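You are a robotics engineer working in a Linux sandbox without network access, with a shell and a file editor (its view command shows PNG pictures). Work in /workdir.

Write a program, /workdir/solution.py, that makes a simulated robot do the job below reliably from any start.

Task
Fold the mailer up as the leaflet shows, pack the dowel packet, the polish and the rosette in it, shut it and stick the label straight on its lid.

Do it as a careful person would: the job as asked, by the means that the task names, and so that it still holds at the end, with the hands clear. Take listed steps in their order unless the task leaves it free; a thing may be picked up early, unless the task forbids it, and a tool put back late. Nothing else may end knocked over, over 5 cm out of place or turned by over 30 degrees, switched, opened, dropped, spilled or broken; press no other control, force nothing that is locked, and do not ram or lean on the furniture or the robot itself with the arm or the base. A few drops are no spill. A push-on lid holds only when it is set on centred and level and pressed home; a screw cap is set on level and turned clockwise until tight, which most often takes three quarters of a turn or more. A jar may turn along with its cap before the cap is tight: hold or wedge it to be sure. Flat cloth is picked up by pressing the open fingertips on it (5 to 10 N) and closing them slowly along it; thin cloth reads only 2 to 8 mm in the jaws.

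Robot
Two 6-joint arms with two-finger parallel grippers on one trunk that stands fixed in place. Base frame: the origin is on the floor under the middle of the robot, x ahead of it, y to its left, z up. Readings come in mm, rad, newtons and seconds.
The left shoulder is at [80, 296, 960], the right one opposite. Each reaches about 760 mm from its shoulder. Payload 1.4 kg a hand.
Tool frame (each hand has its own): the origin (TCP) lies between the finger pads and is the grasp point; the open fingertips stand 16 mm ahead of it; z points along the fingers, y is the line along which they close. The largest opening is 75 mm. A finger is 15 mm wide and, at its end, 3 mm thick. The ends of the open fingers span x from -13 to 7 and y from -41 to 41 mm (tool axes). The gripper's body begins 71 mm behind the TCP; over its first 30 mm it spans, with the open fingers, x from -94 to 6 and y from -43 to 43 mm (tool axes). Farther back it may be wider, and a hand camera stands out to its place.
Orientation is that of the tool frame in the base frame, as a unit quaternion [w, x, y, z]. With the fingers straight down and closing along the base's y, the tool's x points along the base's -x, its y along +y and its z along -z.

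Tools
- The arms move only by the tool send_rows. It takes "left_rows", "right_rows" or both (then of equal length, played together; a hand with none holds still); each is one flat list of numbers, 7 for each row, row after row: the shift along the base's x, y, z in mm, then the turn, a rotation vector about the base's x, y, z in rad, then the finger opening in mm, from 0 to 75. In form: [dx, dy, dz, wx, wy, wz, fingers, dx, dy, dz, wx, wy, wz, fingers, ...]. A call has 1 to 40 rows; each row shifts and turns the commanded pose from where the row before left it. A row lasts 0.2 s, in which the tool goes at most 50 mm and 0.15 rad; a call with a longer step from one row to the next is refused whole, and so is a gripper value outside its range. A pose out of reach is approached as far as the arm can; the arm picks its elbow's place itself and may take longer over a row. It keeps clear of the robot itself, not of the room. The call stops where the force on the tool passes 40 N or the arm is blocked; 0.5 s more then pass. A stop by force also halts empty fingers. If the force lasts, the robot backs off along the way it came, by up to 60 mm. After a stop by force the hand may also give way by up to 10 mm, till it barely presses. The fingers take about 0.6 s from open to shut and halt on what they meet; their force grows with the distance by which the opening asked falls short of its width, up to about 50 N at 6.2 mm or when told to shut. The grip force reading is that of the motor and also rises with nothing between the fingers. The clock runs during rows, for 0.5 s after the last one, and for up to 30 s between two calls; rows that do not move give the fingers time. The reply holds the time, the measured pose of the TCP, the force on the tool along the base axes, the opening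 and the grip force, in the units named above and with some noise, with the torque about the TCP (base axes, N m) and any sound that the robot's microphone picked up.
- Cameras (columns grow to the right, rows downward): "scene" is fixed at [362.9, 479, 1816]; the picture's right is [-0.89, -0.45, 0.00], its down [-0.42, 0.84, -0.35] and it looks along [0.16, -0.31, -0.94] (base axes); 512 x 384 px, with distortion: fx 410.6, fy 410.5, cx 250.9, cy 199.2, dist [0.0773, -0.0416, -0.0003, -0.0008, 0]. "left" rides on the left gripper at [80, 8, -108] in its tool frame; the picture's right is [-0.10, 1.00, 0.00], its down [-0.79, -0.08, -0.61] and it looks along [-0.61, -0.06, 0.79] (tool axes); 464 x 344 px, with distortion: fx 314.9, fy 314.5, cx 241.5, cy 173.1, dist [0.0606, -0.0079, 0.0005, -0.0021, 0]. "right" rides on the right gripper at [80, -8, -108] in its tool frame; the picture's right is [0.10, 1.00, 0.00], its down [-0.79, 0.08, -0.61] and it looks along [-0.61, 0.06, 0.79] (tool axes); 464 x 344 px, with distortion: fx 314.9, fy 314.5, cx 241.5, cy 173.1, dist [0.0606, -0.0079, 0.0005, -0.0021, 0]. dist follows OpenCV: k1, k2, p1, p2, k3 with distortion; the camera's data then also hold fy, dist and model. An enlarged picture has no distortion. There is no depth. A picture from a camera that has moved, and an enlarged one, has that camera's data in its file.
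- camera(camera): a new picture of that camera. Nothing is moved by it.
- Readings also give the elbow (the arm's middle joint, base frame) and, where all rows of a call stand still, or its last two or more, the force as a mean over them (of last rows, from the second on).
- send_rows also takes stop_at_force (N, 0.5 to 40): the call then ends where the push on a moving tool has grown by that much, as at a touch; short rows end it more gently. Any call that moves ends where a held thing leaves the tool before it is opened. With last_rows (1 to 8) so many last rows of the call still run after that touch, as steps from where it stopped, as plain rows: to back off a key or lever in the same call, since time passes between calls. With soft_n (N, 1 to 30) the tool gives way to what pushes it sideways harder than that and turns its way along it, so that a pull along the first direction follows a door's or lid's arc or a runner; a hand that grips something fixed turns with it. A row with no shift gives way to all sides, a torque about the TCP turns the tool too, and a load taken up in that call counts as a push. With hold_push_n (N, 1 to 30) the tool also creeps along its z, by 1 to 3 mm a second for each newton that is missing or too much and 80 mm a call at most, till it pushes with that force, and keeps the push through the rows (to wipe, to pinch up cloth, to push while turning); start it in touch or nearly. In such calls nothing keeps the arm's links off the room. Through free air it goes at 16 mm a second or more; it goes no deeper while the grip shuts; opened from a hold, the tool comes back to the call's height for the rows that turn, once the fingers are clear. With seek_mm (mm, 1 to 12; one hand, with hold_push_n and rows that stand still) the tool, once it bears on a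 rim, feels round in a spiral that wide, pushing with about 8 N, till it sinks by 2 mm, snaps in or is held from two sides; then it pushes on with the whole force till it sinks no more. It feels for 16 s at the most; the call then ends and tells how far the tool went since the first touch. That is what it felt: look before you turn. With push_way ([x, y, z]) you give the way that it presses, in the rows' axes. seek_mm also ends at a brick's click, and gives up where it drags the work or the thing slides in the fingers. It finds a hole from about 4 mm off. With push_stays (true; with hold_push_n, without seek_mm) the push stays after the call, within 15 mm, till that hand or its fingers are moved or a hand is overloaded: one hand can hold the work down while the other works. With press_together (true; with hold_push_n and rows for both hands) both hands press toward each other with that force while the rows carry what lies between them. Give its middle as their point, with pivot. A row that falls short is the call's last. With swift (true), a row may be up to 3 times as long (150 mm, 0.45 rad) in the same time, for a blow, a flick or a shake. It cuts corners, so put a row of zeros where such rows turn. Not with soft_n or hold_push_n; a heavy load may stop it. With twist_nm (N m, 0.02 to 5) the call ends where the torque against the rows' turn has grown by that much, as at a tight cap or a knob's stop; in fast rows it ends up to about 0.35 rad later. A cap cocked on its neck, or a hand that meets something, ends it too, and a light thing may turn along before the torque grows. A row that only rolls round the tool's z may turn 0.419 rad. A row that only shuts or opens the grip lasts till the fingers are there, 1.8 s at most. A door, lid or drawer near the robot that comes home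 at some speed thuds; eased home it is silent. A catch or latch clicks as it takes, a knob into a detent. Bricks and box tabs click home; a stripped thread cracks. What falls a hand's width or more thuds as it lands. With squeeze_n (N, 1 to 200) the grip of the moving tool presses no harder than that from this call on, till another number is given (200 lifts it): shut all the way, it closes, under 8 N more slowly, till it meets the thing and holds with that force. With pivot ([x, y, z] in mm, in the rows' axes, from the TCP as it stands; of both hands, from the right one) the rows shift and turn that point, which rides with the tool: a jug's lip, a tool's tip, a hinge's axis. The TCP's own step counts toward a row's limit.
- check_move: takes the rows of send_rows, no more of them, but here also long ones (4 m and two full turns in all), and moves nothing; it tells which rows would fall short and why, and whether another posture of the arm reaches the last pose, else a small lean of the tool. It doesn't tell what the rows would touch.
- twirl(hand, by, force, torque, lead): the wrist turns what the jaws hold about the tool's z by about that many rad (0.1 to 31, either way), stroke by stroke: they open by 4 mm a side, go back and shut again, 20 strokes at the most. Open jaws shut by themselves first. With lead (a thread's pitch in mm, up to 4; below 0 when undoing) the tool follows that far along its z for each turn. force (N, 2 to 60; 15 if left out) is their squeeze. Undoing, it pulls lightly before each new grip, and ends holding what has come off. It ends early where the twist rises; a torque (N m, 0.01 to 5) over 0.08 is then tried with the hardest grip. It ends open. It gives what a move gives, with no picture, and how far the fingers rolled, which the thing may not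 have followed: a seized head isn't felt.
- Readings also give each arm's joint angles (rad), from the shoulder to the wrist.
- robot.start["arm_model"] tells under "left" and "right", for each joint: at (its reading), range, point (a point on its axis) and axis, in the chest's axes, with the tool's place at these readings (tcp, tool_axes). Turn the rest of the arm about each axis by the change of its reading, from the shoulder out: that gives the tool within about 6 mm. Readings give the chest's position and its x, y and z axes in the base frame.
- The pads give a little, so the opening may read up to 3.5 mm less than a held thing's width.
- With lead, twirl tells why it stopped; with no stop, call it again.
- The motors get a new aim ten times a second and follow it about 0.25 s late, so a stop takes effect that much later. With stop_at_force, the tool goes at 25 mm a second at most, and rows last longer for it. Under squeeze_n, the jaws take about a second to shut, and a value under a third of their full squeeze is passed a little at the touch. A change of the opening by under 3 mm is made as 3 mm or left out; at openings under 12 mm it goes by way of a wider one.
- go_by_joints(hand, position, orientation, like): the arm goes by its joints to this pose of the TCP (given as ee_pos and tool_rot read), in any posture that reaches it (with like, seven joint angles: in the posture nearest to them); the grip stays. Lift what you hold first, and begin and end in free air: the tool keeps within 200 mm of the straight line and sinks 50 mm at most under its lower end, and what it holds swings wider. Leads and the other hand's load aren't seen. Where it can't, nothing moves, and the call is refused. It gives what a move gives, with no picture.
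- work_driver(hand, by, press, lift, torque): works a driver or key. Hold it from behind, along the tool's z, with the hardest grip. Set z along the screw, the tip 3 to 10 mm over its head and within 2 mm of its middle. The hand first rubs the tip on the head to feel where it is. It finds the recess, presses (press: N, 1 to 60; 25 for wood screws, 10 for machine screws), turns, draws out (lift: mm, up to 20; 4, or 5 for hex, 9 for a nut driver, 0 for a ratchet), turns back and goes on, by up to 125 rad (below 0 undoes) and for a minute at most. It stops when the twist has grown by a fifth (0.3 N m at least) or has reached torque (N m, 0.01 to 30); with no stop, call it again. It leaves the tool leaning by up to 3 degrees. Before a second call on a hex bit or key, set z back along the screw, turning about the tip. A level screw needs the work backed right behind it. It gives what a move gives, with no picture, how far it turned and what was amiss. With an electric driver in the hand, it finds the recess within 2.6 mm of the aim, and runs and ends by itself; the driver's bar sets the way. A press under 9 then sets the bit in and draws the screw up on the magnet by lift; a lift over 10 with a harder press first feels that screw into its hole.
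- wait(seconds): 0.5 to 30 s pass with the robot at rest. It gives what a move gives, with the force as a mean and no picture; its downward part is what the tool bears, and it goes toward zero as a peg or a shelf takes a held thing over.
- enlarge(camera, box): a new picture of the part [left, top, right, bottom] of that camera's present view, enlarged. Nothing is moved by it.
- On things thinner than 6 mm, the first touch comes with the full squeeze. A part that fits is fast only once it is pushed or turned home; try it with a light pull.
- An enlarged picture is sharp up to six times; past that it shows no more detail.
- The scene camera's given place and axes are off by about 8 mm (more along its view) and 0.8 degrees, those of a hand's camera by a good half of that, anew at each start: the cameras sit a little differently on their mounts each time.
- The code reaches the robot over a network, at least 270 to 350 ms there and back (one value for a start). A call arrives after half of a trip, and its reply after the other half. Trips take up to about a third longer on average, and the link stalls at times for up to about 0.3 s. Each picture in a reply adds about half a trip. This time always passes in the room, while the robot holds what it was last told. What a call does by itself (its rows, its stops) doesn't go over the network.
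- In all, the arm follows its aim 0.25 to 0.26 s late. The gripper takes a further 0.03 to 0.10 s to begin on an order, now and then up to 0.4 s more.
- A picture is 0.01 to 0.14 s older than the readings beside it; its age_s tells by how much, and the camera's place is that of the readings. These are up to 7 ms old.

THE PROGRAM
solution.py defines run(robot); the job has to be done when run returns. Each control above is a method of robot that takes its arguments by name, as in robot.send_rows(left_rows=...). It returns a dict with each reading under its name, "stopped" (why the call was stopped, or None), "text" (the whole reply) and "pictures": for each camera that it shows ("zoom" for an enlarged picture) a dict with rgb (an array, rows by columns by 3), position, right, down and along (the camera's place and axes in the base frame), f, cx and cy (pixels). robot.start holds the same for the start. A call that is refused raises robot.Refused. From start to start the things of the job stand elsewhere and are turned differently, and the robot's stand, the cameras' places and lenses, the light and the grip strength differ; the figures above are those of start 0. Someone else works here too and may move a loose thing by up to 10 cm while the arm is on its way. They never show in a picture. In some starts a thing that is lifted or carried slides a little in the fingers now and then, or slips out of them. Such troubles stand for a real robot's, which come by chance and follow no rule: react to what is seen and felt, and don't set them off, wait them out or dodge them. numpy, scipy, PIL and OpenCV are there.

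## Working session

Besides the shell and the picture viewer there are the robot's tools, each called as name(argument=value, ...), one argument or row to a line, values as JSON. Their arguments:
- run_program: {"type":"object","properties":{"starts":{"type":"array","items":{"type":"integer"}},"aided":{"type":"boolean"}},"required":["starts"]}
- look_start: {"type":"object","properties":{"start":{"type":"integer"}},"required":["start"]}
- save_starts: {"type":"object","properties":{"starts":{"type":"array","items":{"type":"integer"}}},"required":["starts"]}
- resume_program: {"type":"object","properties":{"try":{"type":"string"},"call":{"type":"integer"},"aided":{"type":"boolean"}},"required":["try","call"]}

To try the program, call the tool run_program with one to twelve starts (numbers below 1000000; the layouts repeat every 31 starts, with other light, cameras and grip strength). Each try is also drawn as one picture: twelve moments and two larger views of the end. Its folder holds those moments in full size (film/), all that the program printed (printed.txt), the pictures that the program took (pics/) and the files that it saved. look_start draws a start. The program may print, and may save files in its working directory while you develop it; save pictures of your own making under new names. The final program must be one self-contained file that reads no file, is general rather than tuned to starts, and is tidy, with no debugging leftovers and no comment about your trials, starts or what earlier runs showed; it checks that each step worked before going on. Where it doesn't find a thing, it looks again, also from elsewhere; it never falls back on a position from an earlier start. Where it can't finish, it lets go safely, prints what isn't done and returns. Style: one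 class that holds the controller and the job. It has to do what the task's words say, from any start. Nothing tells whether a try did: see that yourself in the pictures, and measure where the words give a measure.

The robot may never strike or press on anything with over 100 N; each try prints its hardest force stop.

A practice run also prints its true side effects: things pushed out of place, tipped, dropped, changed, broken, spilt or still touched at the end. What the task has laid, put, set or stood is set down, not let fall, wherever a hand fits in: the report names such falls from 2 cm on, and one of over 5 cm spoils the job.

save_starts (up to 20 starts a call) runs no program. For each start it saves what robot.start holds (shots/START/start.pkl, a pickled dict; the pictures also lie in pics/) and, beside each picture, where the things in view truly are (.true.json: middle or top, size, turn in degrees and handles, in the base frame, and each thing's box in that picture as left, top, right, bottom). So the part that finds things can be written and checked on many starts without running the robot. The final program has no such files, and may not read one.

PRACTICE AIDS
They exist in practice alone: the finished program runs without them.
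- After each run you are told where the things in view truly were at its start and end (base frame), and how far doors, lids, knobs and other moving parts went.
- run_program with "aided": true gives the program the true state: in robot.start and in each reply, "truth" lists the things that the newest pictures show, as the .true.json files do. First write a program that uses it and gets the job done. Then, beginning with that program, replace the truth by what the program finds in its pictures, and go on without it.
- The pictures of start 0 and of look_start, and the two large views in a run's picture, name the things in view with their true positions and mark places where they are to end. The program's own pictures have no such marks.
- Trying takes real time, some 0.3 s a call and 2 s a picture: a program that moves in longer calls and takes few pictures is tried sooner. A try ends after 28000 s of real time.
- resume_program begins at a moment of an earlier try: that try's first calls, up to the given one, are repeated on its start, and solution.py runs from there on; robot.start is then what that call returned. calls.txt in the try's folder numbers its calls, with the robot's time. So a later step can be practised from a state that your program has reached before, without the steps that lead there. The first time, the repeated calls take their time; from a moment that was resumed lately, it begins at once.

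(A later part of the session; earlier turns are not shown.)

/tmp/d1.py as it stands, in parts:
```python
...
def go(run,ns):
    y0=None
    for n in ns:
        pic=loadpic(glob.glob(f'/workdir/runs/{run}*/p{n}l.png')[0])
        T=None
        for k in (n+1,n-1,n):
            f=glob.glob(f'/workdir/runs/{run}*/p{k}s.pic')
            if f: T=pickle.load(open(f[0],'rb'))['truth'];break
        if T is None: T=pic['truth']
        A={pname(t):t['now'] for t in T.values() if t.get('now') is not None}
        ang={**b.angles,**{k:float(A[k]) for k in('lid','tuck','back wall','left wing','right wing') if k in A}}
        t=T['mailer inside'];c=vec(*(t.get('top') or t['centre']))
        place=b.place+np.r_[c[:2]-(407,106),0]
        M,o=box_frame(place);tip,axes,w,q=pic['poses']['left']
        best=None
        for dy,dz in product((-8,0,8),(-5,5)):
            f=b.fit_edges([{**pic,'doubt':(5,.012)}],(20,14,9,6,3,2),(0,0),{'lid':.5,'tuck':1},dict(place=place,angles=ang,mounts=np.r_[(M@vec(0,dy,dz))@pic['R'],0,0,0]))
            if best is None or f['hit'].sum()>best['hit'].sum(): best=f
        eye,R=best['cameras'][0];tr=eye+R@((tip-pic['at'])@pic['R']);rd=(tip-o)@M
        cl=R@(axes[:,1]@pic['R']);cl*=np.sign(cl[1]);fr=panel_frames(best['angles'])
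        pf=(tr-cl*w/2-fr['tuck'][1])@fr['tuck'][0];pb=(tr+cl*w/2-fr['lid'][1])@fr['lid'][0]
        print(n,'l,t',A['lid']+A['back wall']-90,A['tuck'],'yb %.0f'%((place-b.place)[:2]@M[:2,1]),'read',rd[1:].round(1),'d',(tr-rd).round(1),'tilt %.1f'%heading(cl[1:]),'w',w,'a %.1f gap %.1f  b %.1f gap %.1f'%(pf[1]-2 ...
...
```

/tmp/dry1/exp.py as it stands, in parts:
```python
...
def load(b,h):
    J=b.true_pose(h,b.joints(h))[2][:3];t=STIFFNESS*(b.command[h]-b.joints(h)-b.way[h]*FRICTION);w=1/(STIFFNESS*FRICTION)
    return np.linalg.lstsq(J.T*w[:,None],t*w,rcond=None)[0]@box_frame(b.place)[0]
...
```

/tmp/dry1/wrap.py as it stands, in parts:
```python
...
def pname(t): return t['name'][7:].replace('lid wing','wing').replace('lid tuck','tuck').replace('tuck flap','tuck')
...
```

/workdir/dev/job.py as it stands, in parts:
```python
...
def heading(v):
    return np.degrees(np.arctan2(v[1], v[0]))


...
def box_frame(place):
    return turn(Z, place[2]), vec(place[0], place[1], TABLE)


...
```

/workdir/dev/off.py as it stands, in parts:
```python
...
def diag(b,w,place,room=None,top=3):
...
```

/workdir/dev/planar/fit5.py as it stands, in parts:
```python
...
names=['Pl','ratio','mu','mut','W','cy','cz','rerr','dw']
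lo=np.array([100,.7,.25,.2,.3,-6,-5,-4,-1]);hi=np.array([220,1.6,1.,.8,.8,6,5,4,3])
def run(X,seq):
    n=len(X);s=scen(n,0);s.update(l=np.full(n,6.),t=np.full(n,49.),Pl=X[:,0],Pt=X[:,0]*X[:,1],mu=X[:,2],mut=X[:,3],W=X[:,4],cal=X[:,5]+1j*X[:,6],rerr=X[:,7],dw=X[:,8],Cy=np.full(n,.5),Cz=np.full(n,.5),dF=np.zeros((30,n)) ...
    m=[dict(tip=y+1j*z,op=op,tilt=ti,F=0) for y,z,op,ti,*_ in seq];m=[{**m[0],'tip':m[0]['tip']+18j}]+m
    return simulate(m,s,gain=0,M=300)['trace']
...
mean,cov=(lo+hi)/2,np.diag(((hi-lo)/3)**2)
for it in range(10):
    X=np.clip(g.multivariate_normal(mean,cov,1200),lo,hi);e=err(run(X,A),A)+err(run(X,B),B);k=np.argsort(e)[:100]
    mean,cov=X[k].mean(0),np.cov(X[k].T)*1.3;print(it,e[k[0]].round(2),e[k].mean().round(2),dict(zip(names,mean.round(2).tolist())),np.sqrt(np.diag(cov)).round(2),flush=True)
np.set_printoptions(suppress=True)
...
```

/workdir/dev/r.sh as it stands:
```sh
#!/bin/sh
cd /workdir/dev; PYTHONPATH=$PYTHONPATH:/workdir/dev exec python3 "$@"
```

View /workdir/pics/a.png

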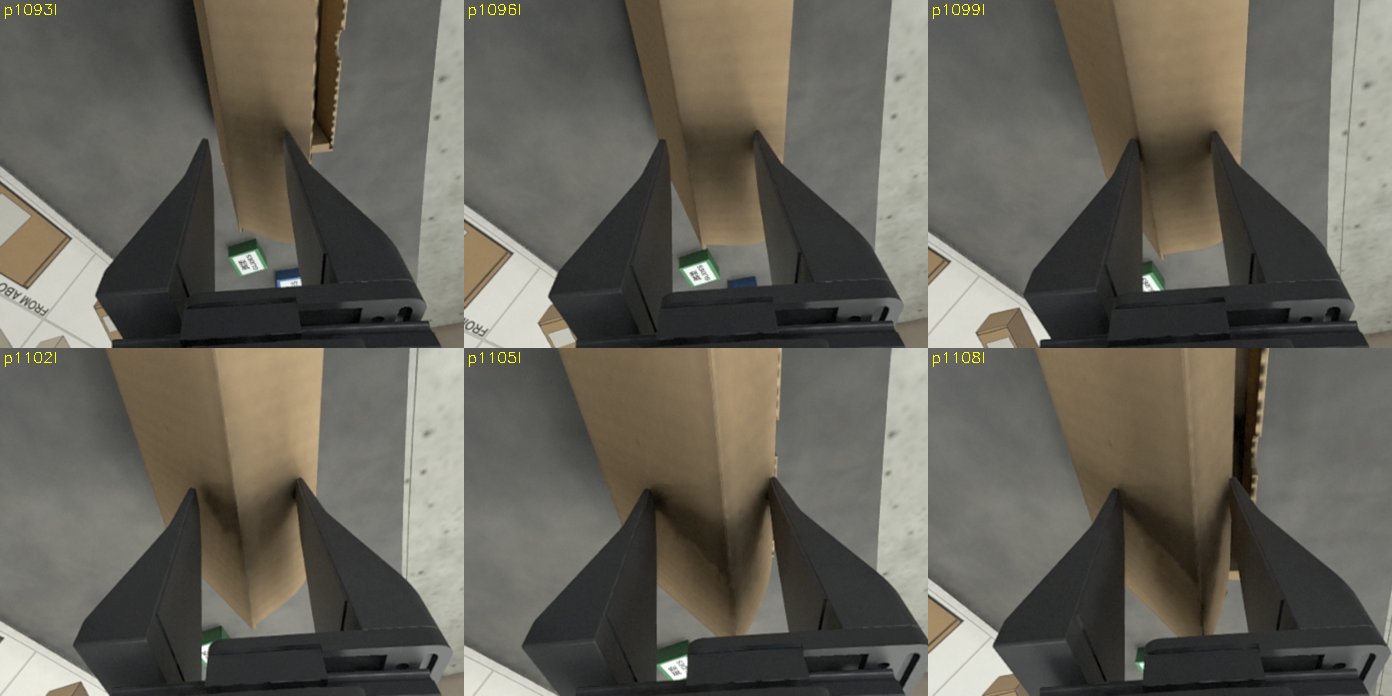

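```bash
cd /workdir/dev; python3 - <<'E'
s=open('/tmp/d1.py').read()
s=s.replace("t=T['mailer inside'];c=vec(*(t.get('top') or t['centre']))","t=T.get('mailer inside');c=vec(*(t.get('top') or t['centre'])) if t else y0;y0=c\n        if n==1096 and run=='084': y0=vec(399,107,743)\n        print('   ',[(k[7:],v['centre']) for k,v in T.items() if k in('mailer','mailer front wall','mailer back wall','mailer lid')])")
open('/tmp/d1.py','w').write(s)
E
./r.sh /tmp/d1.py
```

```text
    [('', [403.0, 106.0, 741.0]), ('lid', [449.0, 98.0, 844.0]), ('back wall', [454.0, 97.0, 768.0]), ('front wall', [352.0, 116.0, 768.0])]
1093 l,t 6.900000000000006 49.7 yb 0 read [ 25.5 173.2] d [1.3 4.3 2.4] tilt -3.3 w 34.7 a 35.6 gap 3.3  b -20.4 gap 8.5 hits 81/107
    [('', [403.0, 106.0, 741.0]), ('lid', [441.0, 99.0, 843.0]), ('back wall', [454.0, 97.0, 768.0]), ('front wall', [353.0, 116.0, 768.0])]
1096 l,t 15.599999999999994 63.9 yb 0 read [  8.8 155.2] d [-0.7  2.8  0.1] tilt -3.8 w 40.9 a 34.1 gap -1.3  b -1.6 gap 6.5 hits 21/24
    [('', [395.0, 107.0, 741.0]), ('lid', [422.0, 102.0, 839.0]), ('front wall', [344.0, 117.0, 768.0]), ('back wall', [445.0, 98.0, 768.0])]
1099 l,t 26.700000000000003 66.7 yb -8 read [-14.6 140.8] d [-1.   3.7  0.3] tilt -1.9 w 34.7 a 33.8 gap -1.0  b 2.8 gap -1.9 hits 23/24
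    [('', [395.0, 107.0, 741.0]), ('lid', [417.0, 103.0, 836.0]), ('front wall', [344.0, 117.0, 768.0]), ('back wall', [445.0, 98.0, 768.0])]
1102 l,t 33.3 88.9 yb -8 read [-14.  118.2] d [1.2 4.  3. ] tilt -4.1 w 46.8 a 32.6 gap 1.4  b 24.8 gap 3.2 hits 96/134
    [('', [396.0, 107.0, 741.0]), ('lid', [415.0, 103.0, 834.0]), ('front wall', [345.0, 116.0, 768.0]), ('back wall', [446.0, 98.0, 768.0])]
1105 l,t 37.60000000000001 106.6 yb -8 read [-10.1  98.8] d [0.5 2.8 0.7] tilt -5.0 w 55.2 a 39.6 gap -0.0  b 47.3 gap 0.7 hits 87/124
    [('', [403.0, 104.0, 741.0]), ('lid', [417.0, 102.0, 829.0]), ('front wall', [353.0, 114.0, 768.0]), ('back wall', [453.0, 95.0, 768.0])]
1108 l,t 46.60000000000002 116.0 yb -8 read [-4.6 85.1] d [ 4.1 -6.2  5.3] tilt 6.0 w 51.5 a 37.5 gap 1.5  b 47.1 gap 2.4 hits 96/126
    [('', [404.0, 104.0, 741.0]), ('lid', [418.0, 102.0, 829.0]), ('front wall', [353.0, 114.0, 768.0]), ('back wall', [454.0, 95.0, 768.0])]
1111 l,t 46.400000000000006 113.7 yb -8 read [-4.6 83.8] d [ 3.3 -6.8  5.8] tilt 6.2 w 54.6 a 39.8 gap 1.7  b 48.2 gap 2.3 hits 89/124
    [('', [404.0, 104.0, 741.0]), ('lid', [414.0, 102.0, 825.0]), ('front wall', [353.0, 114.0, 768.0]), ('back wall', [454.0, 94.0, 768.0])]
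1114 l,t 52.400000000000006 112.5 yb -8 read [-8.  77.3] d [-2.2 -6.2  0.9] tilt 15.1 w 55.2 a 45.5 gap 0.0  b 50.5 gap 0.0 hits 96/149
    [('', [404.0, 104.0, 741.0]), ('lid', [411.0, 103.0, 819.0]), ('front wall', [354.0, 113.0, 768.0]), ('back wall', [454.0, 94.0, 768.0])]
1117 l,t 60.0 112.0 yb -8 read [-9.8 69.2] d [  3.3 -10.2   4.5] tilt 21.8 w 55.2 a 41.4 gap 2.0  b 46.0 gap 1.9 hits 110/137
    [('', [406.0, 104.0, 741.0]), ('lid', [411.0, 103.0, 814.0]), ('front wall', [356.0, 113.0, 768.0]), ('back wall', [456.0, 94.0, 768.0])]
1120 l,t 66.60000000000002 109.8 yb -8 read [-9.9 61.9] d [-2.1 -8.   0.1] tilt 26.5 w 55.8 a 44.3 gap -2.1  b 51.8 gap -0.3 hits 82/131
    [('', [406.0, 104.0, 741.0]), ('lid', [411.0, 103.0, 814.0]), ('front wall', [356.0, 113.0, 768.0]), ('back wall', [456.0, 94.0, 768.0])]
1123 l,t 66.60000000000002 109.9 yb -8 read [-10.   60.9] d [-0.9 -7.6  0.8] tilt 26.7 w 55.8 a 44.6 gap -2.5  b 52.1 gap -0.4 hits 80/130
    [('', [406.0, 104.0, 741.0]), ('lid', [411.0, 103.0, 814.0]), ('front wall', [356.0, 113.0, 768.0]), ('back wall', [456.0, 94.0, 768.0])]
1126 l,t 66.60000000000002 110.0 yb -8 read [-9.9 60.9] d [-0.9 -7.8  1.1] tilt 26.6 w 55.8 a 44.4 gap -2.1  b 51.9 gap -0.3 hits 79/130
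    [('', [406.0, 104.0, 741.0]), ('lid', [410.0, 103.0, 814.0]), ('front wall', [355.0, 113.0, 768.0]), ('back wall', [456.0, 95.0, 768.0])]
1129 l,t 67.19999999999999 111.3 yb -8 read [-11.1  65. ] d [-2.5 -6.4 -0. ] tilt 20.0 w 50.8 a 36.8 gap -2.4  b 51.4 gap -0.9 hits 75/112
    [('', [415.0, 103.0, 741.0]), ('lid', [428.0, 101.0, 828.0]), ('front wall', [364.0, 113.0, 768.0]), ('back wall', [464.0, 94.0, 768.0])]
1106 l,t 47.60000000000002 93.8 yb 12 read [-23.5  94.7] d [-0.4  4.   2.5] tilt -0.2 w 53.0 a 33.3 gap 1.2  b 38.7 gap 0.7 hits 83/132
    [('', [428.0, 100.0, 741.0]), ('lid', [441.0, 97.0, 827.0]), ('front wall', [378.0, 109.0, 768.0]), ('back wall', [478.0, 90.0, 768.0])]
1111 l,t 48.900000000000006 98.9 yb 26 read [-22.3  93.5] d [0.3 3.  3.3] tilt 1.7 w 46.8 a 29.8 gap 1.1  b 36.3 gap 0.5 hits 83/131
    [('', [421.0, 102.0, 741.0]), ('lid', [427.0, 101.0, 819.0]), ('front wall', [370.0, 112.0, 768.0]), ('back wall', [471.0, 93.0, 768.0])]
1116 l,t 61.30000000000001 88.3 yb 18 read [-32.5  81.7] d [0.9 3.8 3.4] tilt 6.3 w 46.5 a 24.6 gap 1.2  b 34.5 gap 0.8 hits 91/134
    [('', [423.0, 103.0, 741.0]), ('lid', [429.0, 102.0, 818.0]), ('front wall', [372.0, 113.0, 768.0]), ('back wall', [473.0, 94.0, 768.0])]
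1121 l,t 61.5 77.2 yb 20 read [-36.8  85.6] d [0.9 4.  3.6] tilt 4.7 w 41.9 a 21.9 gap 1.4  b 27.3 gap 0.8 hits 90/133
    [('', [441.0, 99.0, 741.0]), ('lid', [447.0, 97.0, 819.0]), ('front wall', [390.0, 108.0, 768.0]), ('back wall', [491.0, 89.0, 768.0])]
1126 l,t 60.5 70.5 yb 39 read [-38.5  91.7] d [-0.2  2.6  2.8] tilt 6.6 w 36.0 a 20.5 gap 1.7  b 19.2 gap 1.5 hits 91/134
    [('', [441.0, 99.0, 741.0]), ('lid', [443.0, 98.0, 808.0]), ('front wall', [390.0, 108.0, 768.0]), ('back wall', [491.0, 89.0, 768.0])]
1129 l,t 73.69999999999999 58.4 yb 39 read [-51.4  72.3] d [1.6 1.7 2.2] tilt 22.4 w 36.0 a 25.6 gap 2.0  b 11.8 gap 1.0 hits 62/76
```

```bash
cd /workdir/dev; cat > /tmp/d2.py <<'E'
from wrap import *
for run,lo,hi in (('084',1092,1128),('085',1092,1168)):
    c0=None
    for f in sorted(glob.glob(f'/workdir/runs/{run}*/p1*s.pic')):
        n=int(f[-9:-5])
        if not lo<=n<=hi: continue
        d=pickle.load(open(f,'rb'));T=d['truth'];A={pname(t):t['now'] for t in T.values() if t.get('now') is not None}
        M,o=box_frame(d['place']);c=np.mean([T[k]['centre'] for k in('mailer','mailer front wall','mailer back wall') if k in T],0) if all(k in T for k in('mailer','mailer front wall','mailer back wall')) else None
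        if c0 is None or n==1143: c0=c
        tip,axes,w,q=d['poses']['left'];cl=axes[:,1]@M;cl*=np.sign(cl[1])
        print(n,'(%.1f,%.1f,%.1f,%.1f,%.1f,%.1f,%s),'%(*((tip-o)@M)[1:],w,heading(cl[1:]),A['lid']+A.get('back wall',90)-90,A['tuck'],'%.1f'%((c-c0)@M[:,1]) if c is not None else '?'),None if c is None else round((c-c0)[2],1))
E
./r.sh /tmp/d2.py
```

```text
1094 (25.5,173.2,34.7,-3.1,6.9,49.7,0.0), 0.0
1097 (8.8,155.2,40.9,-3.9,15.6,63.9,0.3), 0.0
1100 (-22.6,140.8,34.7,-2.1,26.7,66.7,-8.4), 0.0
1103 (-22.1,118.2,46.8,-4.5,33.3,88.9,-8.4), 0.0
1106 (-18.2,98.8,55.2,-5.0,37.6,106.6,-7.3), 0.0
1109 (-12.6,85.1,51.5,6.8,46.6,116.0,0.4), 0.0
1112 (-12.7,83.8,54.6,6.9,46.4,113.7,1.0), 0.0
1115 (-16.1,77.3,55.2,15.0,52.4,112.5,1.1), 0.0
1118 (-17.8,69.2,55.2,22.2,60.0,112.0,1.5), 0.0
1121 (-17.9,61.9,55.8,27.1,66.6,109.8,3.5), 0.0
1124 (-18.1,60.9,55.8,27.1,66.6,109.9,3.5), 0.0
1127 (-18.0,60.9,55.8,27.1,66.6,110.0,3.5), 0.0
1093 (25.4,172.5,32.5,-0.1,7.2,50.4,0.0), 0.0
1095 (5.2,153.2,40.9,-0.3,18.4,64.7,0.3), 0.0
1097 (-18.4,139.9,40.6,-0.1,27.4,69.8,-1.0), 3.0
1099 (-14.4,123.1,49.6,-0.2,34.6,81.2,-0.3), 0.0
1101 (-15.8,120.7,49.6,-0.5,35.6,82.7,-0.3), 0.0
1103 (-18.5,97.7,53.0,-2.1,45.5,93.1,2.6), 0.0
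1105 (-11.1,94.7,53.0,-0.5,47.6,93.8,11.7), 0.0
1108 (2.5,94.5,49.0,1.2,48.1,100.2,25.8), 0.0
1110 (3.6,93.5,46.8,1.4,48.9,98.9,25.8), 0.0
1113 (-9.3,85.7,46.8,6.6,57.0,95.2,18.2), 0.0
1115 (-14.0,81.7,46.5,5.8,61.3,88.3,18.1), 0.0
1118 (-15.4,86.7,41.9,4.6,61.4,77.6,19.5), 0.0
1120 (-16.6,85.6,41.9,4.4,61.5,77.2,19.9), 0.0
1123 (0.2,92.3,36.0,6.4,60.5,70.5,38.4), 0.0
1125 (0.3,91.7,36.0,6.4,60.5,70.5,38.4), 0.0
1128 (-12.6,72.3,36.0,22.3,73.7,58.4,38.4), 0.0Traceback (most recent call last):
  File "/tmp/d2.py", line 11, in <module>
    print(n,'(%.1f,%.1f,%.1f,%.1f,%.1f,%.1f,%s),'%(*((tip-o)@M)[1:],w,heading(cl[1:]),A['lid']+A.get('back wall',90)-90,A['tuck'],'%.1f'%((c-c0)@M[:,1]) if c is not None else '?'),None if c is None else round((c-c0)[2],1))
                                                                                      ~^^^^^^^
KeyError: 'lid'
```

```bash
cd /workdir/dev/planar; python3 - <<'E'
s=open('fit5.py').read()
import re
A="A=[(25.5,173.2,34.7,-3.1,6.9,49.7,0.0),(8.8,155.2,40.9,-3.9,15.6,63.9,0.3),(-22.6,140.8,34.7,-2.1,26.7,66.7,-8.4),(-22.1,118.2,46.8,-4.5,33.3,88.9,-8.4),(-18.2,98.8,55.2,-5.0,37.6,106.6,-7.3),(-12.6,85.1,51.5,6.8,46.6,116.0,0.4),(-12.7,83.8,54.6,6.9,46.4,113.7,1.0),(-16.1,77.3,55.2,15.0,52.4,112.5,1.1),(-17.8,69.2,55.2,22.2,60.0,112.0,1.5),(-17.9,61.9,55.8,27.1,66.6,109.8,3.5)]"
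B="B=[(25.4,172.5,32.5,-0.1,7.2,50.4,0.0),(5.2,153.2,40.9,-0.3,18.4,64.7,0.3),(-18.4,139.9,40.6,-0.1,27.4,69.8,-1.0),(-14.4,123.1,49.6,-0.2,34.6,81.2,-0.3),(-15.8,120.7,49.6,-0.5,35.6,82.7,-0.3),(-18.5,97.7,53.0,-2.1,45.5,93.1,2.6),(-11.1,94.7,53.0,-0.5,47.6,93.8,11.7),(2.5,94.5,49.0,1.2,48.1,100.2,25.8),(3.6,93.5,46.8,1.4,48.9,98.9,25.8),(-9.3,85.7,46.8,6.6,57.0,95.2,18.2),(-14.0,81.7,46.5,5.8,61.3,88.3,18.1),(-15.4,86.7,41.9,4.6,61.4,77.6,19.5),(-16.6,85.6,41.9,4.4,61.5,77.2,19.9),(0.2,92.3,36.0,6.4,60.5,70.5,38.4),(-12.6,72.3,36.0,22.3,73.7,58.4,38.4)]"
s=re.sub(r'^A=.*$',A,s,flags=re.M);s=re.sub(r'^B=.*$',B,s,flags=re.M)
s=s.replace("'dw']\nlo=np.array([100,.7,.25,.2,.3,-6,-5,-4,-1]);hi=np.array([220,1.6,1.,.8,.8,6,5,4,3])","'dw','t0','l0']\nlo=np.array([100,.5,.25,.2,.3,1,-1,-2,-1,46,3]);hi=np.array([220,1.6,1.2,.8,.8,6,5,2,3,58,9])").replace("l=np.full(n,6.),t=np.full(n,49.)","l=X[:,10],t=X[:,9]").replace("range(10)","range(14)")
open('fit5.py','w').write(s)
E
python3 fit5.py 2>&1 | tail -29
```

```text
 4.100e-01 3.100e-01 8.400e-01 4.100e-01]
12 1.01 1.03 {'Pl': 138.02, 'ratio': 0.81, 'mu': 0.25, 'mut': 0.31, 'W': 0.72, 'cy': 3.45, 'cz': -0.12, 'rerr': -1.06, 'dw': -0.69, 't0': 56.63, 'l0': 8.49} [9.7  0.02 0.   0.01 0.07 0.28 0.22 0.44 0.24 0.85 0.39]
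13 1.01 1.02 {'Pl': 139.88, 'ratio': 0.8, 'mu': 0.25, 'mut': 0.31, 'W': 0.72, 'cy': 3.43, 'cz': -0.16, 'rerr': -0.91, 'dw': -0.7, 't0': 56.54, 'l0': 8.53} [1.005e+01 2.000e-02 0.000e+00 1.000e-02 7.000e-02 2.200e-01 2.100e-01
 4.400e-01 2.100e-01 8.200e-01 3.300e-01]
[[  6.9  49.7   0.    9.   57.    0.   -0.   30.  -17. ]
 [ 15.6  63.9   0.3  15.   67.   -0.    0.   34.   -2. ]
 [ 26.7  66.7  -8.4  29.   63.   -7.    0.   32.    2. ]
 [ 33.3  88.9  -8.4  34.   85.   -7.    0.   34.   25. ]
 [ 37.6 106.6  -7.3  39.  100.   -6.   -0.   37.   44. ]
 [ 46.6 116.    0.4  46.  115.   -1.   -0.   41.   50. ]
 [ 46.4 113.7   1.   48.  111.    1.   -0.   41.   50. ]
 [ 52.4 112.5   1.1  53.  112.    1.   -0.   44.   49. ]
 [ 60.  112.    1.5  60.  112.    2.   -0.   44.   49. ]
 [ 66.6 109.8   3.5  66.  111.    3.   -0.   44.   50. ]]
[[  7.2  50.4   0.    9.   57.    0.   -0.   29.  -18. ]
 [ 18.4  64.7   0.3  17.   68.   -0.    0.   34.   -1. ]
 [ 27.4  69.8  -1.   28.   66.   -1.    0.   37.    3. ]
 [ 34.6  81.2  -0.3  29.   86.   -1.    0.   41.   21. ]
 [ 35.6  82.7  -0.3  31.   86.   -1.    0.   40.   22. ]
 [ 45.5  93.1   2.6  44.   95.   -1.   -0.   35.   40. ]
 [ 47.6  93.8  11.7  45.   98.    6.   -0.   35.   42. ]
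 [ 48.1 100.2  25.8  44.  106.   17.   -0.   35.   42. ]
 [ 48.9  98.9  25.8  44.  109.   17.   -0.   35.   42. ]
 [ 57.   95.2  18.2  57.   94.   17.   -0.   28.   37. ]
 [ 61.3  88.3  18.1  63.   84.   17.   -0.   23.   35. ]
 [ 61.4  77.6  19.5  61.   79.   17.   -0.   21.   30. ]
 [ 61.5  77.2  19.9  62.   77.   17.    0.   21.   29. ]
 [ 60.5  70.5  38.4  59.   80.   33.   -0.   20.   24. ]
 [ 73.7  58.4  38.4  73.   69.   33.    0.   22.   18. ]]
```

```bash
cd /workdir/dev/planar; python3 - <<'E'
s=open('fit5.py').read()
s=s.replace("lo=np.array([100,.5,.25,.2,.3,1,-1,-2,-1,46,3]);hi=np.array([220,1.6,1.2,.8,.8,6,5,2,3,58,9])","lo=np.array([100,.4,.05,.15,.3,1,-1,-2,-2,48,4]);hi=np.array([220,1.6,.9,.8,.8,6,5,2,3,51,8])").replace("range(14)","range(16)").replace("np.sqrt(np.diag(cov)).round(2),","").replace(",1200)",",2000)")
open('fit5.py','w').write(s)
E
python3 fit5.py 2>&1 | tail -31
```

```text
10 0.98 1.0 {'Pl': 120.98, 'ratio': 0.78, 'mu': 0.18, 'mut': 0.37, 'W': 0.64, 'cy': 3.27, 'cz': -0.08, 'rerr': 0.15, 'dw': -1.12, 't0': 50.27, 'l0': 6.98}
11 0.97 0.98 {'Pl': 117.71, 'ratio': 0.77, 'mu': 0.19, 'mut': 0.36, 'W': 0.62, 'cy': 3.2, 'cz': -0.06, 'rerr': 0.18, 'dw': -0.96, 't0': 50.36, 'l0': 7.11}
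12 0.96 0.97 {'Pl': 117.23, 'ratio': 0.77, 'mu': 0.19, 'mut': 0.35, 'W': 0.59, 'cy': 3.17, 'cz': -0.03, 'rerr': 0.18, 'dw': -0.86, 't0': 50.36, 'l0': 7.12}
13 0.95 0.96 {'Pl': 117.11, 'ratio': 0.77, 'mu': 0.19, 'mut': 0.35, 'W': 0.58, 'cy': 3.14, 'cz': -0.06, 'rerr': 0.33, 'dw': -0.87, 't0': 50.39, 'l0': 7.12}
14 0.95 0.96 {'Pl': 116.88, 'ratio': 0.77, 'mu': 0.19, 'mut': 0.36, 'W': 0.51, 'cy': 3.11, 'cz': -0.1, 'rerr': 0.51, 'dw': -0.76, 't0': 50.5, 'l0': 7.13}
15 0.95 0.95 {'Pl': 116.29, 'ratio': 0.78, 'mu': 0.19, 'mut': 0.36, 'W': 0.46, 'cy': 3.09, 'cz': -0.1, 'rerr': 0.57, 'dw': -0.72, 't0': 50.56, 'l0': 7.16}
[[  6.9  49.7   0.    7.   50.    0.   -0.   35.  -18. ]
 [ 15.6  63.9   0.3  16.   65.   -0.    0.   33.   -2. ]
 [ 26.7  66.7  -8.4  30.   61.   -6.    0.   32.    0. ]
 [ 33.3  88.9  -8.4  36.   82.   -5.   -0.   34.   23. ]
 [ 37.6 106.6  -7.3  42.   95.   -3.   -0.   37.   42. ]
 [ 46.6 116.    0.4  47.  114.    0.   -0.   41.   48. ]
 [ 46.4 113.7   1.   48.  112.    1.   -0.   43.   50. ]
 [ 52.4 112.5   1.1  53.  112.    1.   -0.   46.   49. ]
 [ 60.  112.    1.5  59.  113.    1.   -0.   46.   49. ]
 [ 66.6 109.8   3.5  66.  112.    3.   -0.   46.   49. ]]
[[  7.2  50.4   0.    7.   50.    0.   -0.   33.  -19. ]
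 [ 18.4  64.7   0.3  18.   67.   -0.    0.   33.   -2. ]
 [ 27.4  69.8  -1.   29.   65.   -1.    0.   38.    2. ]
 [ 34.6  81.2  -0.3  32.   83.   -0.   -0.   38.   20. ]
 [ 35.6  82.7  -0.3  33.   84.   -0.   -0.   38.   21. ]
 [ 45.5  93.1   2.6  45.   93.    1.   -0.   35.   38. ]
 [ 47.6  93.8  11.7  47.   94.    9.   -0.   35.   40. ]
 [ 48.1 100.2  25.8  46.  104.   19.   -0.   35.   40. ]
 [ 48.9  98.9  25.8  46.  107.   19.   -0.   34.   40. ]
 [ 57.   95.2  18.2  58.   89.   19.   -0.   28.   34. ]
 [ 61.3  88.3  18.1  64.   78.   19.   -0.   24.   32. ]
 [ 61.4  77.6  19.5  62.   75.   19.    0.   22.   27. ]
 [ 61.5  77.2  19.9  63.   72.   19.    0.   22.   27. ]
 [ 60.5  70.5  38.4  59.   79.   34.   -0.   21.   22. ]
 [ 73.7  58.4  38.4  73.   67.   34.    0.   24.   17. ]]
```

```bash
cd /workdir/dev; cat src/50_plan.py
```

```text
    # ---------------------------------------------------------------- planning

    def lay_out(self, angles, creases, script, choices, *holds):
        """All ways to work on some creases, one for each (drawback, settings), and all holds for the other hand.

        Ways in which the fingers come near card that these creases do not carry count as worse."""
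        ways = [script(*settings) for _, *settings in choices]
        cards = [card_points({**angles, **s["folds"]}) for s in ways[0]]
        work = {key: np.array([[s[key] for s in way] for way in ways], float) for key in ("tip", "R", "opening", "force")}
        gap, carried = np.full(len(ways), 7.0), np.any([RIDES[name] for name in creases], 0)[SOURCE]
        for i, card in enumerate(cards):
            card = cKDTree(card[~carried & (card[:, 2] > 2 * CARD)])
            gap = np.minimum(gap, finger_gap(card, *(work[key][:, i] for key in ("tip", "R", "opening"))))
        return dict(work, settings=choices, ways=ways, cards=[cKDTree(card) for card in cards], hands=list(SIDES), gap=gap,
                    cost=[choice[0] for choice in choices] + (7 - gap) ** 2, holds=holds and self.clear_of(holds, cards))

    @staticmethod
    def presses(areas, count=12000):
        """Ways to press on one of some areas, each given by its x and y limits and its drawback; and their level."""
        rng = np.random.default_rng(1)
        opening = rng.choice((0.0, 36.0, 62.0), count)
        angles = rng.uniform((0, -58, -180), (360, 58, 180), (count, 3))
        angles[opening > 0, 2] = 0
        Rs = Rotation.from_euler("ZYZ", angles, degrees=True).as_matrix() @ DOWN
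        area, half = np.array(areas, float)[rng.integers(len(areas), size=count)], np.abs(Rs[:, :2, 1].T * opening / 2).T
        low, high = np.sort(area[:, :4].reshape(-1, 2, 2)).transpose(2, 0, 1) + [half, -half]
        tips = np.c_[low + rng.random((count, 2)) * (high - low), CARD + sole(Rs)]
        holds = dict(tip=np.stack([tips, tips + 10 * Z - 35 * Rs[..., 2]], 1), R=np.stack([Rs, Rs], 1),
                     opening=np.c_[opening, opening], cost=np.abs(angles[:, 1]) / 15 + area[:, 4] + 2 * (opening == 0))
        return {key: value[(high >= low).all(1)] for key, value in holds.items()}, 9

    @staticmethod
    def clamps(sides=(), front=False, lid=None):
        """Ways to hold finished walls, or a lid with this frame by an edge, between the jaws; and their level."""
        if lid:
            found = [(lid[0] @ vec(s * 66, y, CARD / 2) + lid[1], -85 * R[:, 2], R, abs(slope - 35) / 10 + (165 - y) / 10)
                     for s, y, slope, flip in product((1, -1), (145, 155, 165), range(15, 60, 10), (1, -1))
                     for R in [lid[0] @ tool_axes(vec(-s * cos(slope), -sin(slope), 0), flip * Z)] if R[2, 0] > 0 or y < 150]
        else:
            spots = [(vec(SIDES[side] * 89.7, y, 42), X) for side, y in product(sides, range(-30, 13, 6))]
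            spots += [(vec(s * x, -51.6, 42), Y) for x in range(22, 65, 7) for s in (1, -1) if front]
            found = [(tip + up * Z, (28 - up) * Z - 40 * R[:, 2] * [1, 1, 0] if front else 25 * (Z - R[:, 2]), R, abs(lean) / 20 + up)
                     for (tip, across), up, lean, flip in product(spots, (0, 4) if front else (0,), range(-60, 61, 5), (1, -1))
                     for R in [pusher(across, 0, lean, flip)]]
        tips, backs, Rs, costs = (np.array(part) for part in zip(*found))
        return dict(tip=np.stack([tips, tips + backs], 1), R=np.stack([Rs, Rs], 1), opening=np.full((len(tips), 2), CLAMP),
                    cost=costs), 300 if lid else 60

    @staticmethod
    def clear_of(kinds, cards):
        """Those of some kinds of holds that keep clear of the card as it moves, and of all of it above their level."""
        swept, clear = cKDTree(np.unique(np.concatenate(cards).round(), axis=0)), []
        moving = [card[np.abs(card - cards[0]).max(1) > 1] for card in cards]
        for holds, level in kinds:
            local = HAND[:, :3] + np.multiply.outer(holds["opening"][:, 0] / 2, HAND[:, 3])[..., None] * Y
            balls = holds["tip"][:, :, None] + (local @ holds["R"][:, 0].transpose(0, 2, 1))[:, None]
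            gap = swept.query(balls, distance_upper_bound=80)[0] - CARD / 2 + TOUCH[:len(HAND)] - HAND[:, 4]
            avoided = cKDTree(np.concatenate(moving + [cards[0][cards[0][:, 2] > level]]))
            fingers = avoided.query(balls[:, :, :22], distance_upper_bound=40)[0] - HAND[:22, 4]
            k = np.flatnonzero((gap.min((1, 2)) > 4) & (fingers.min((1, 2)) > 5))[:700]
            if holds["opening"][0, 0] == CLAMP:
                k = k[finger_gap(cKDTree(cards[0]), holds["tip"][k, 0], holds["R"][k, 0], CLAMP) > 5]
            clear.append({key: value[k] for key, value in holds.items()})
        return dict({key: np.concatenate([holds[key] for holds in clear]) for key in clear[0]}, cards=[swept, swept])

    def rate(self, hand, options, place):
        """The options that this hand can do at a place: their numbers, their room to spare and the arm's balls."""
        M, origin = box_frame(place)
        q, slack = self.solve(hand, origin + options["tip"] @ M.T, M @ options["R"])
        k = np.flatnonzero(slack.min(1) > 0.07)
        balls = self.balls(hand, q[k], options["opening"][k])
        spare = 80 * slack[k].min(1)
        for i, card in enumerate(options["cards"]):
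            spare = np.minimum(spare, self.gaps(balls[:, i], card, place, touch=TOUCH).min(1))
        return k[spare > 3], spare[spare > 3], balls[spare > 3]

    def choose(self, work, place):
        """The best hand, way and hold for a piece of work at a place, or None."""
        holds, best, (M, origin) = work["holds"], dict(score=-np.inf), box_frame(place)
        for hand in work["hands"]:
            k, spare, balls = self.rate(hand, work, place)
            if len(k) and holds:
                j, free, others = self.rate(OTHER[hand], holds, place)
                free = np.minimum(free, origin[0] + holds["tip"][j, 0] @ M[0] - self.edge - 5)
                if not len(j):
                    continue
                first = np.argsort(holds["cost"][j] - np.minimum(free, 15))[:300]
                j, free, others = j[first], free[first], others[first]
            merits = np.minimum(spare, 15) - work["cost"][k]
            for i in np.argsort(-merits)[:12]:
                plan = dict(settings=work["settings"][k[i]], hand=hand, way=work["ways"][k[i]], score=merits[i])
                if merits[i] <= best["score"]:
                    break
                if not holds:
                    best = plan
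                    continue
                path, radii = balls[i].reshape(-1, 3), np.tile(RADII, len(balls[i]))
                apart = (cdist(others[:, 0].reshape(-1, 3), path) - radii).min(1).reshape(len(j), -1)
                apart = np.minimum((apart - RADII).min(1) - 6, free)
                pressed = holds["opening"][j, 0] != CLAMP
                press = pressed * needed_press(holds["tip"][j, 0], work["tip"][k[i]], work["force"][k[i]])
                scores = merits[i] + np.minimum(apart, 15) - 15 - holds["cost"][j] - np.maximum(press - 9, 0)
                scores[(apart < 3) | (press > 24)] = -np.inf
                for n in np.argsort(-scores)[:8]:
                    if scores[n] <= best["score"]:
                        break
                    hold = [stop(tip, holds["R"][j[n], 0], holds["opening"][j[n], 0]) for tip in holds["tip"][j[n]]]
                    force = pressed[n] * np.clip(1.7 * press[n], 15, 22)
                    sunk = self.sunk(OTHER[hand], origin + M @ hold[0]["tip"], M @ hold[0]["R"], force)
                    if ((np.minimum(self.clearance(sunk), (cdist(sunk, path) - radii).min(1)) - RADII)[22:UPPER_ARM] > 0).all():
                        best = dict(plan, hold=hold, press=force, score=scores[n])
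        return best if "way" in best else None

    def sunk(self, hand, tip, R, force):
        """The balls of an arm as it is commanded in order to press down: the robot keeps these clear of itself."""
        q = self.solve(hand, tip, R)[0]
        return self.balls(hand, q - force * self.true_pose(hand, q)[2][2] / STIFFNESS, 0.0)

    def handles(self):
        """Grips by which the mailer can be slid: a press on it, the fingers spread in the notch, or the front wall."""
        angle = self.angles["front wall"]
        if self.angles["lid"] + self.angles["back wall"] > 165:
            return [stop(vec(0, 0, LABEL_SPOT[2] + 3), None)]
        if angle < 14:
            notches = [stop(vec(0, -105, 4), pusher(X, 0, lean, flip), 18) for lean, flip in product((-2, -12), (1, -1))]
            return [stop(vec(0, y, CARD + 3), None) for y in (0, -75)] + notches * (angle < 5)
        if angle < 60:
            notch = PANELS["front wall"]["hinge"] + turn(X, -angle) @ vec(0, -46.5, 0)
            return [stop(notch + R @ vec(-7, 0, 8), R, 17) for roll, pitch in product((0, -16, 16), (-18, 0, 18))
                    for R in [turn(Y, roll) @ turn(X, pitch) @ tool_axes(-Z, X)]]
        spots = [(-30, 0, 0), (30, 25, 0), (-30, -25, 0)] + [(30, 0, 90 - angle)] * int(angle < 80)
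        fronts = [stop(placed(self.angles, "front wall", vec(x, -95, CARD / 2)) + 8 * R[:, 2], R, CLAMP)
                  for flip, (x, lean, tilt) in product((-1, 1), spots) for R in [pusher(Y, tilt, lean, flip)]]
        sides = [stop(vec(s * 89.7, y, z), pusher(X, 0, lean, flip), CLAMP) for (y, z, lean, flip), (side, s) in
                 product(((-14, 40, 40, -1), (-27, 40, 25, -1), (-12, 46, 25, 1), (0, 46, 30, 1)), SIDES.items())
                 if locked(self.angles, side)]
        return fronts + sides

    def handle_pose(self, hand, grip, Ms, origins):
        tips = origins + Ms @ grip["tip"]
        return tips, reaching(self.chain[hand]["foot"], tips) if grip["R"] is None else Ms @ grip["R"]

    def routes(self):
        """All places to which the mailer can be slid, what that costs, and a function that gives the legs there."""
        axes = [self.place[i] + step * np.arange(np.floor((low - self.place[i]) / step), (high - self.place[i]) / step + 1)
                for i, (low, high, step) in enumerate([(self.edge - 20, 580, 15), (-130, 440, 15)])]
        axes.append(self.place[2] + 7.5 * np.arange(48))
        cells = np.stack(np.meshgrid(*axes, indexing="ij"), -1)
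        shape, cells = cells.shape[:3], cells.reshape(-1, 3)
        start = np.abs(cells - self.place).sum(1).argmin()
        Ms, origins = Rotation.from_euler("z", cells[:, 2:], degrees=True).as_matrix(), cells * [1, 1, 0] + TABLE * Z

        card = card_points(self.angles)
        balance = Ms[:, 0] @ card.mean(0) + origins[:, 0] - self.edge
        clearance = np.minimum(balance - 20, 30)
        rim = np.concatenate([PANELS[name]["rim"] @ R.T + t for name, (R, t) in panel_frames(self.angles).items()])
        for point in rim[np.unique(np.round(rim / 20), axis=0, return_index=True)[1]]:
            points = Ms @ point + origins
            clearance = np.minimum(clearance, self.clearance(points) - 3)
        valid = np.flatnonzero(clearance >= min(10, clearance[start] - 2))

        tree, edges = cKDTree(card_points(pushed_back(self.angles))), []
        grips = [grip for grip in self.handles() if grip["R"] is None
                 or (tree.query(grip["tip"] + HAND[22:, :3] @ grip["R"].T)[0] > HAND[22:, 4] + 6).all()
                 and (grip["opening"] < 20 or finger_gap(tree, grip["tip"], grip["R"], grip["opening"]) > 5)]
        modes = list(product(sorted(SIDES.keys() - self.carried), grips[:9]))
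        if not modes:
            raise Failure("the mailer offers no hold by which to slide it")
        size, number = len(cells), np.arange(len(cells)).reshape(shape)
        for m, (hand, grip) in enumerate(modes, 1):
            tips, Rs = self.handle_pose(hand, grip, Ms[valid], origins[valid])
            q, slack = self.solve(hand, tips, Rs)
            slack = np.minimum(slack, self.solve(hand, tips - 45 * Rs[..., 2], Rs)[1])
            k = (slack > 0.08) & ((grip["R"] is not None) | (cells[valid, 2] == cells[start, 2]))
            k &= (grip["R"] is not None) | (origins[valid, 0] + Ms[valid, 0] @ grip["tip"] > self.edge + 15)
            balls = self.balls(hand, q[k], grip["opening"])
            wrist = (balls[:, len(HAND):][:, :3] - origins[valid[k], None]) @ Ms[valid[k]]
            k[k] = (self.gaps(balls, touch=TOUCH).min(1) > 5) & (tree.query(wrist, distance_upper_bound=52)[0] > 52).all(1)
            usable = np.zeros(size, bool)
            usable[valid[k]] = True
            here = valid[k]
            edges += [(here, here + m * size, np.full(len(here), 300.0 + m)), (here + m * size, here, np.ones(len(here)))]
            for step in product((-1, 0, 1), repeat=3):
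                there = np.roll(number, step, (0, 1, 2)).ravel()[here]
                ok = usable[there] & (np.abs(cells[there] - cells[here])[:, :2].max(1) < 16) & any(step)
                weight = np.linalg.norm(np.multiply(step, (15, 15, 20))) * (1 + (30 - clearance[there[ok]]) / 10)
                edges.append((here[ok] + m * size, there[ok] + m * size, weight))
        a, b, weight = (np.concatenate(part) for part in zip(*edges))
        cost, previous = dijkstra(csr_matrix((weight, (a, b)), ((len(modes) + 1) * size,) * 2), indices=start,
                                  return_predecessors=True)
        k = np.flatnonzero(np.isfinite(cost[:size]) & (clearance > 14) & (balance > 50))

        def first_leg(i):
            nodes = [k[i]]
            if k[i] == start:
                return None
            while nodes[0] != start:
                nodes.insert(0, previous[nodes[0]])
            nodes = np.array(nodes[1:])
            end = np.flatnonzero(nodes < size)[0]
            path = cells[nodes[:end] % size]
            path[:, 2] = np.unwrap(path[:, 2], period=360)
            return *modes[nodes[0] // size - 1], path

        return cells[k], cost[k] + 15 * (30 - clearance[k]), first_leg

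    def best_place(self, works, places, costs):
        """The number of the place that suits the first piece of work and as many of the next as can be."""
        def reach(hand, options):
            few = self.rng.permutation(len(options["tip"]))[:40]
            tips = origins[going, None, None] + np.einsum("pij,wsj->pwsi", Ms[going], options["tip"][few, 1::3])
            slack = self.solve(hand, tips, Ms[going, None, None] @ options["R"][few, 1::3])[1].min(2)
            return np.clip(slack - 0.05, 0, 0.2).sum(1)

        pool = self.rng.permutation(len(places))[:2500]
        Ms = Rotation.from_euler("z", places[pool, 2:], degrees=True).as_matrix()
        origins, ease, going = places[pool] * [1, 1, 0] + TABLE * Z, -costs[pool] / 1500, np.ones(len(pool), bool)
        for work in works:
            best = np.zeros(len(pool))
            best[going] = np.max([np.minimum(reach(hand, work), 2 * reach(OTHER[hand], work["holds"]) if work["holds"] else 2)
                                  for hand in work["hands"]], 0)
            going &= best > 0
            ease += going * (2 + np.minimum(best, 2) / 2)
        tried, best = [], (0, None)
        for i in pool[np.argsort(-ease)]:
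            if len(tried) >= (40 if best[0] > 50 * len(works) else 120):
                break
            if any(np.abs(np.r_[places[i, :2] - p[:2], 3 * wrap(places[i, 2] - p[2])]).max() < 25 for p in tried):
                continue
            tried.append(places[i])
            total = -costs[i] / 150
            for n, work in enumerate(works):
                plan = total + 75 * (len(works) - n) > best[0] and self.choose(work, places[i])
                if not plan:
                    break
                total += 60 + plan["score"]
            if total > best[0]:
                best = total, i
        self.note("best", best[0], len(works), len(tried))
        return best[1]
```

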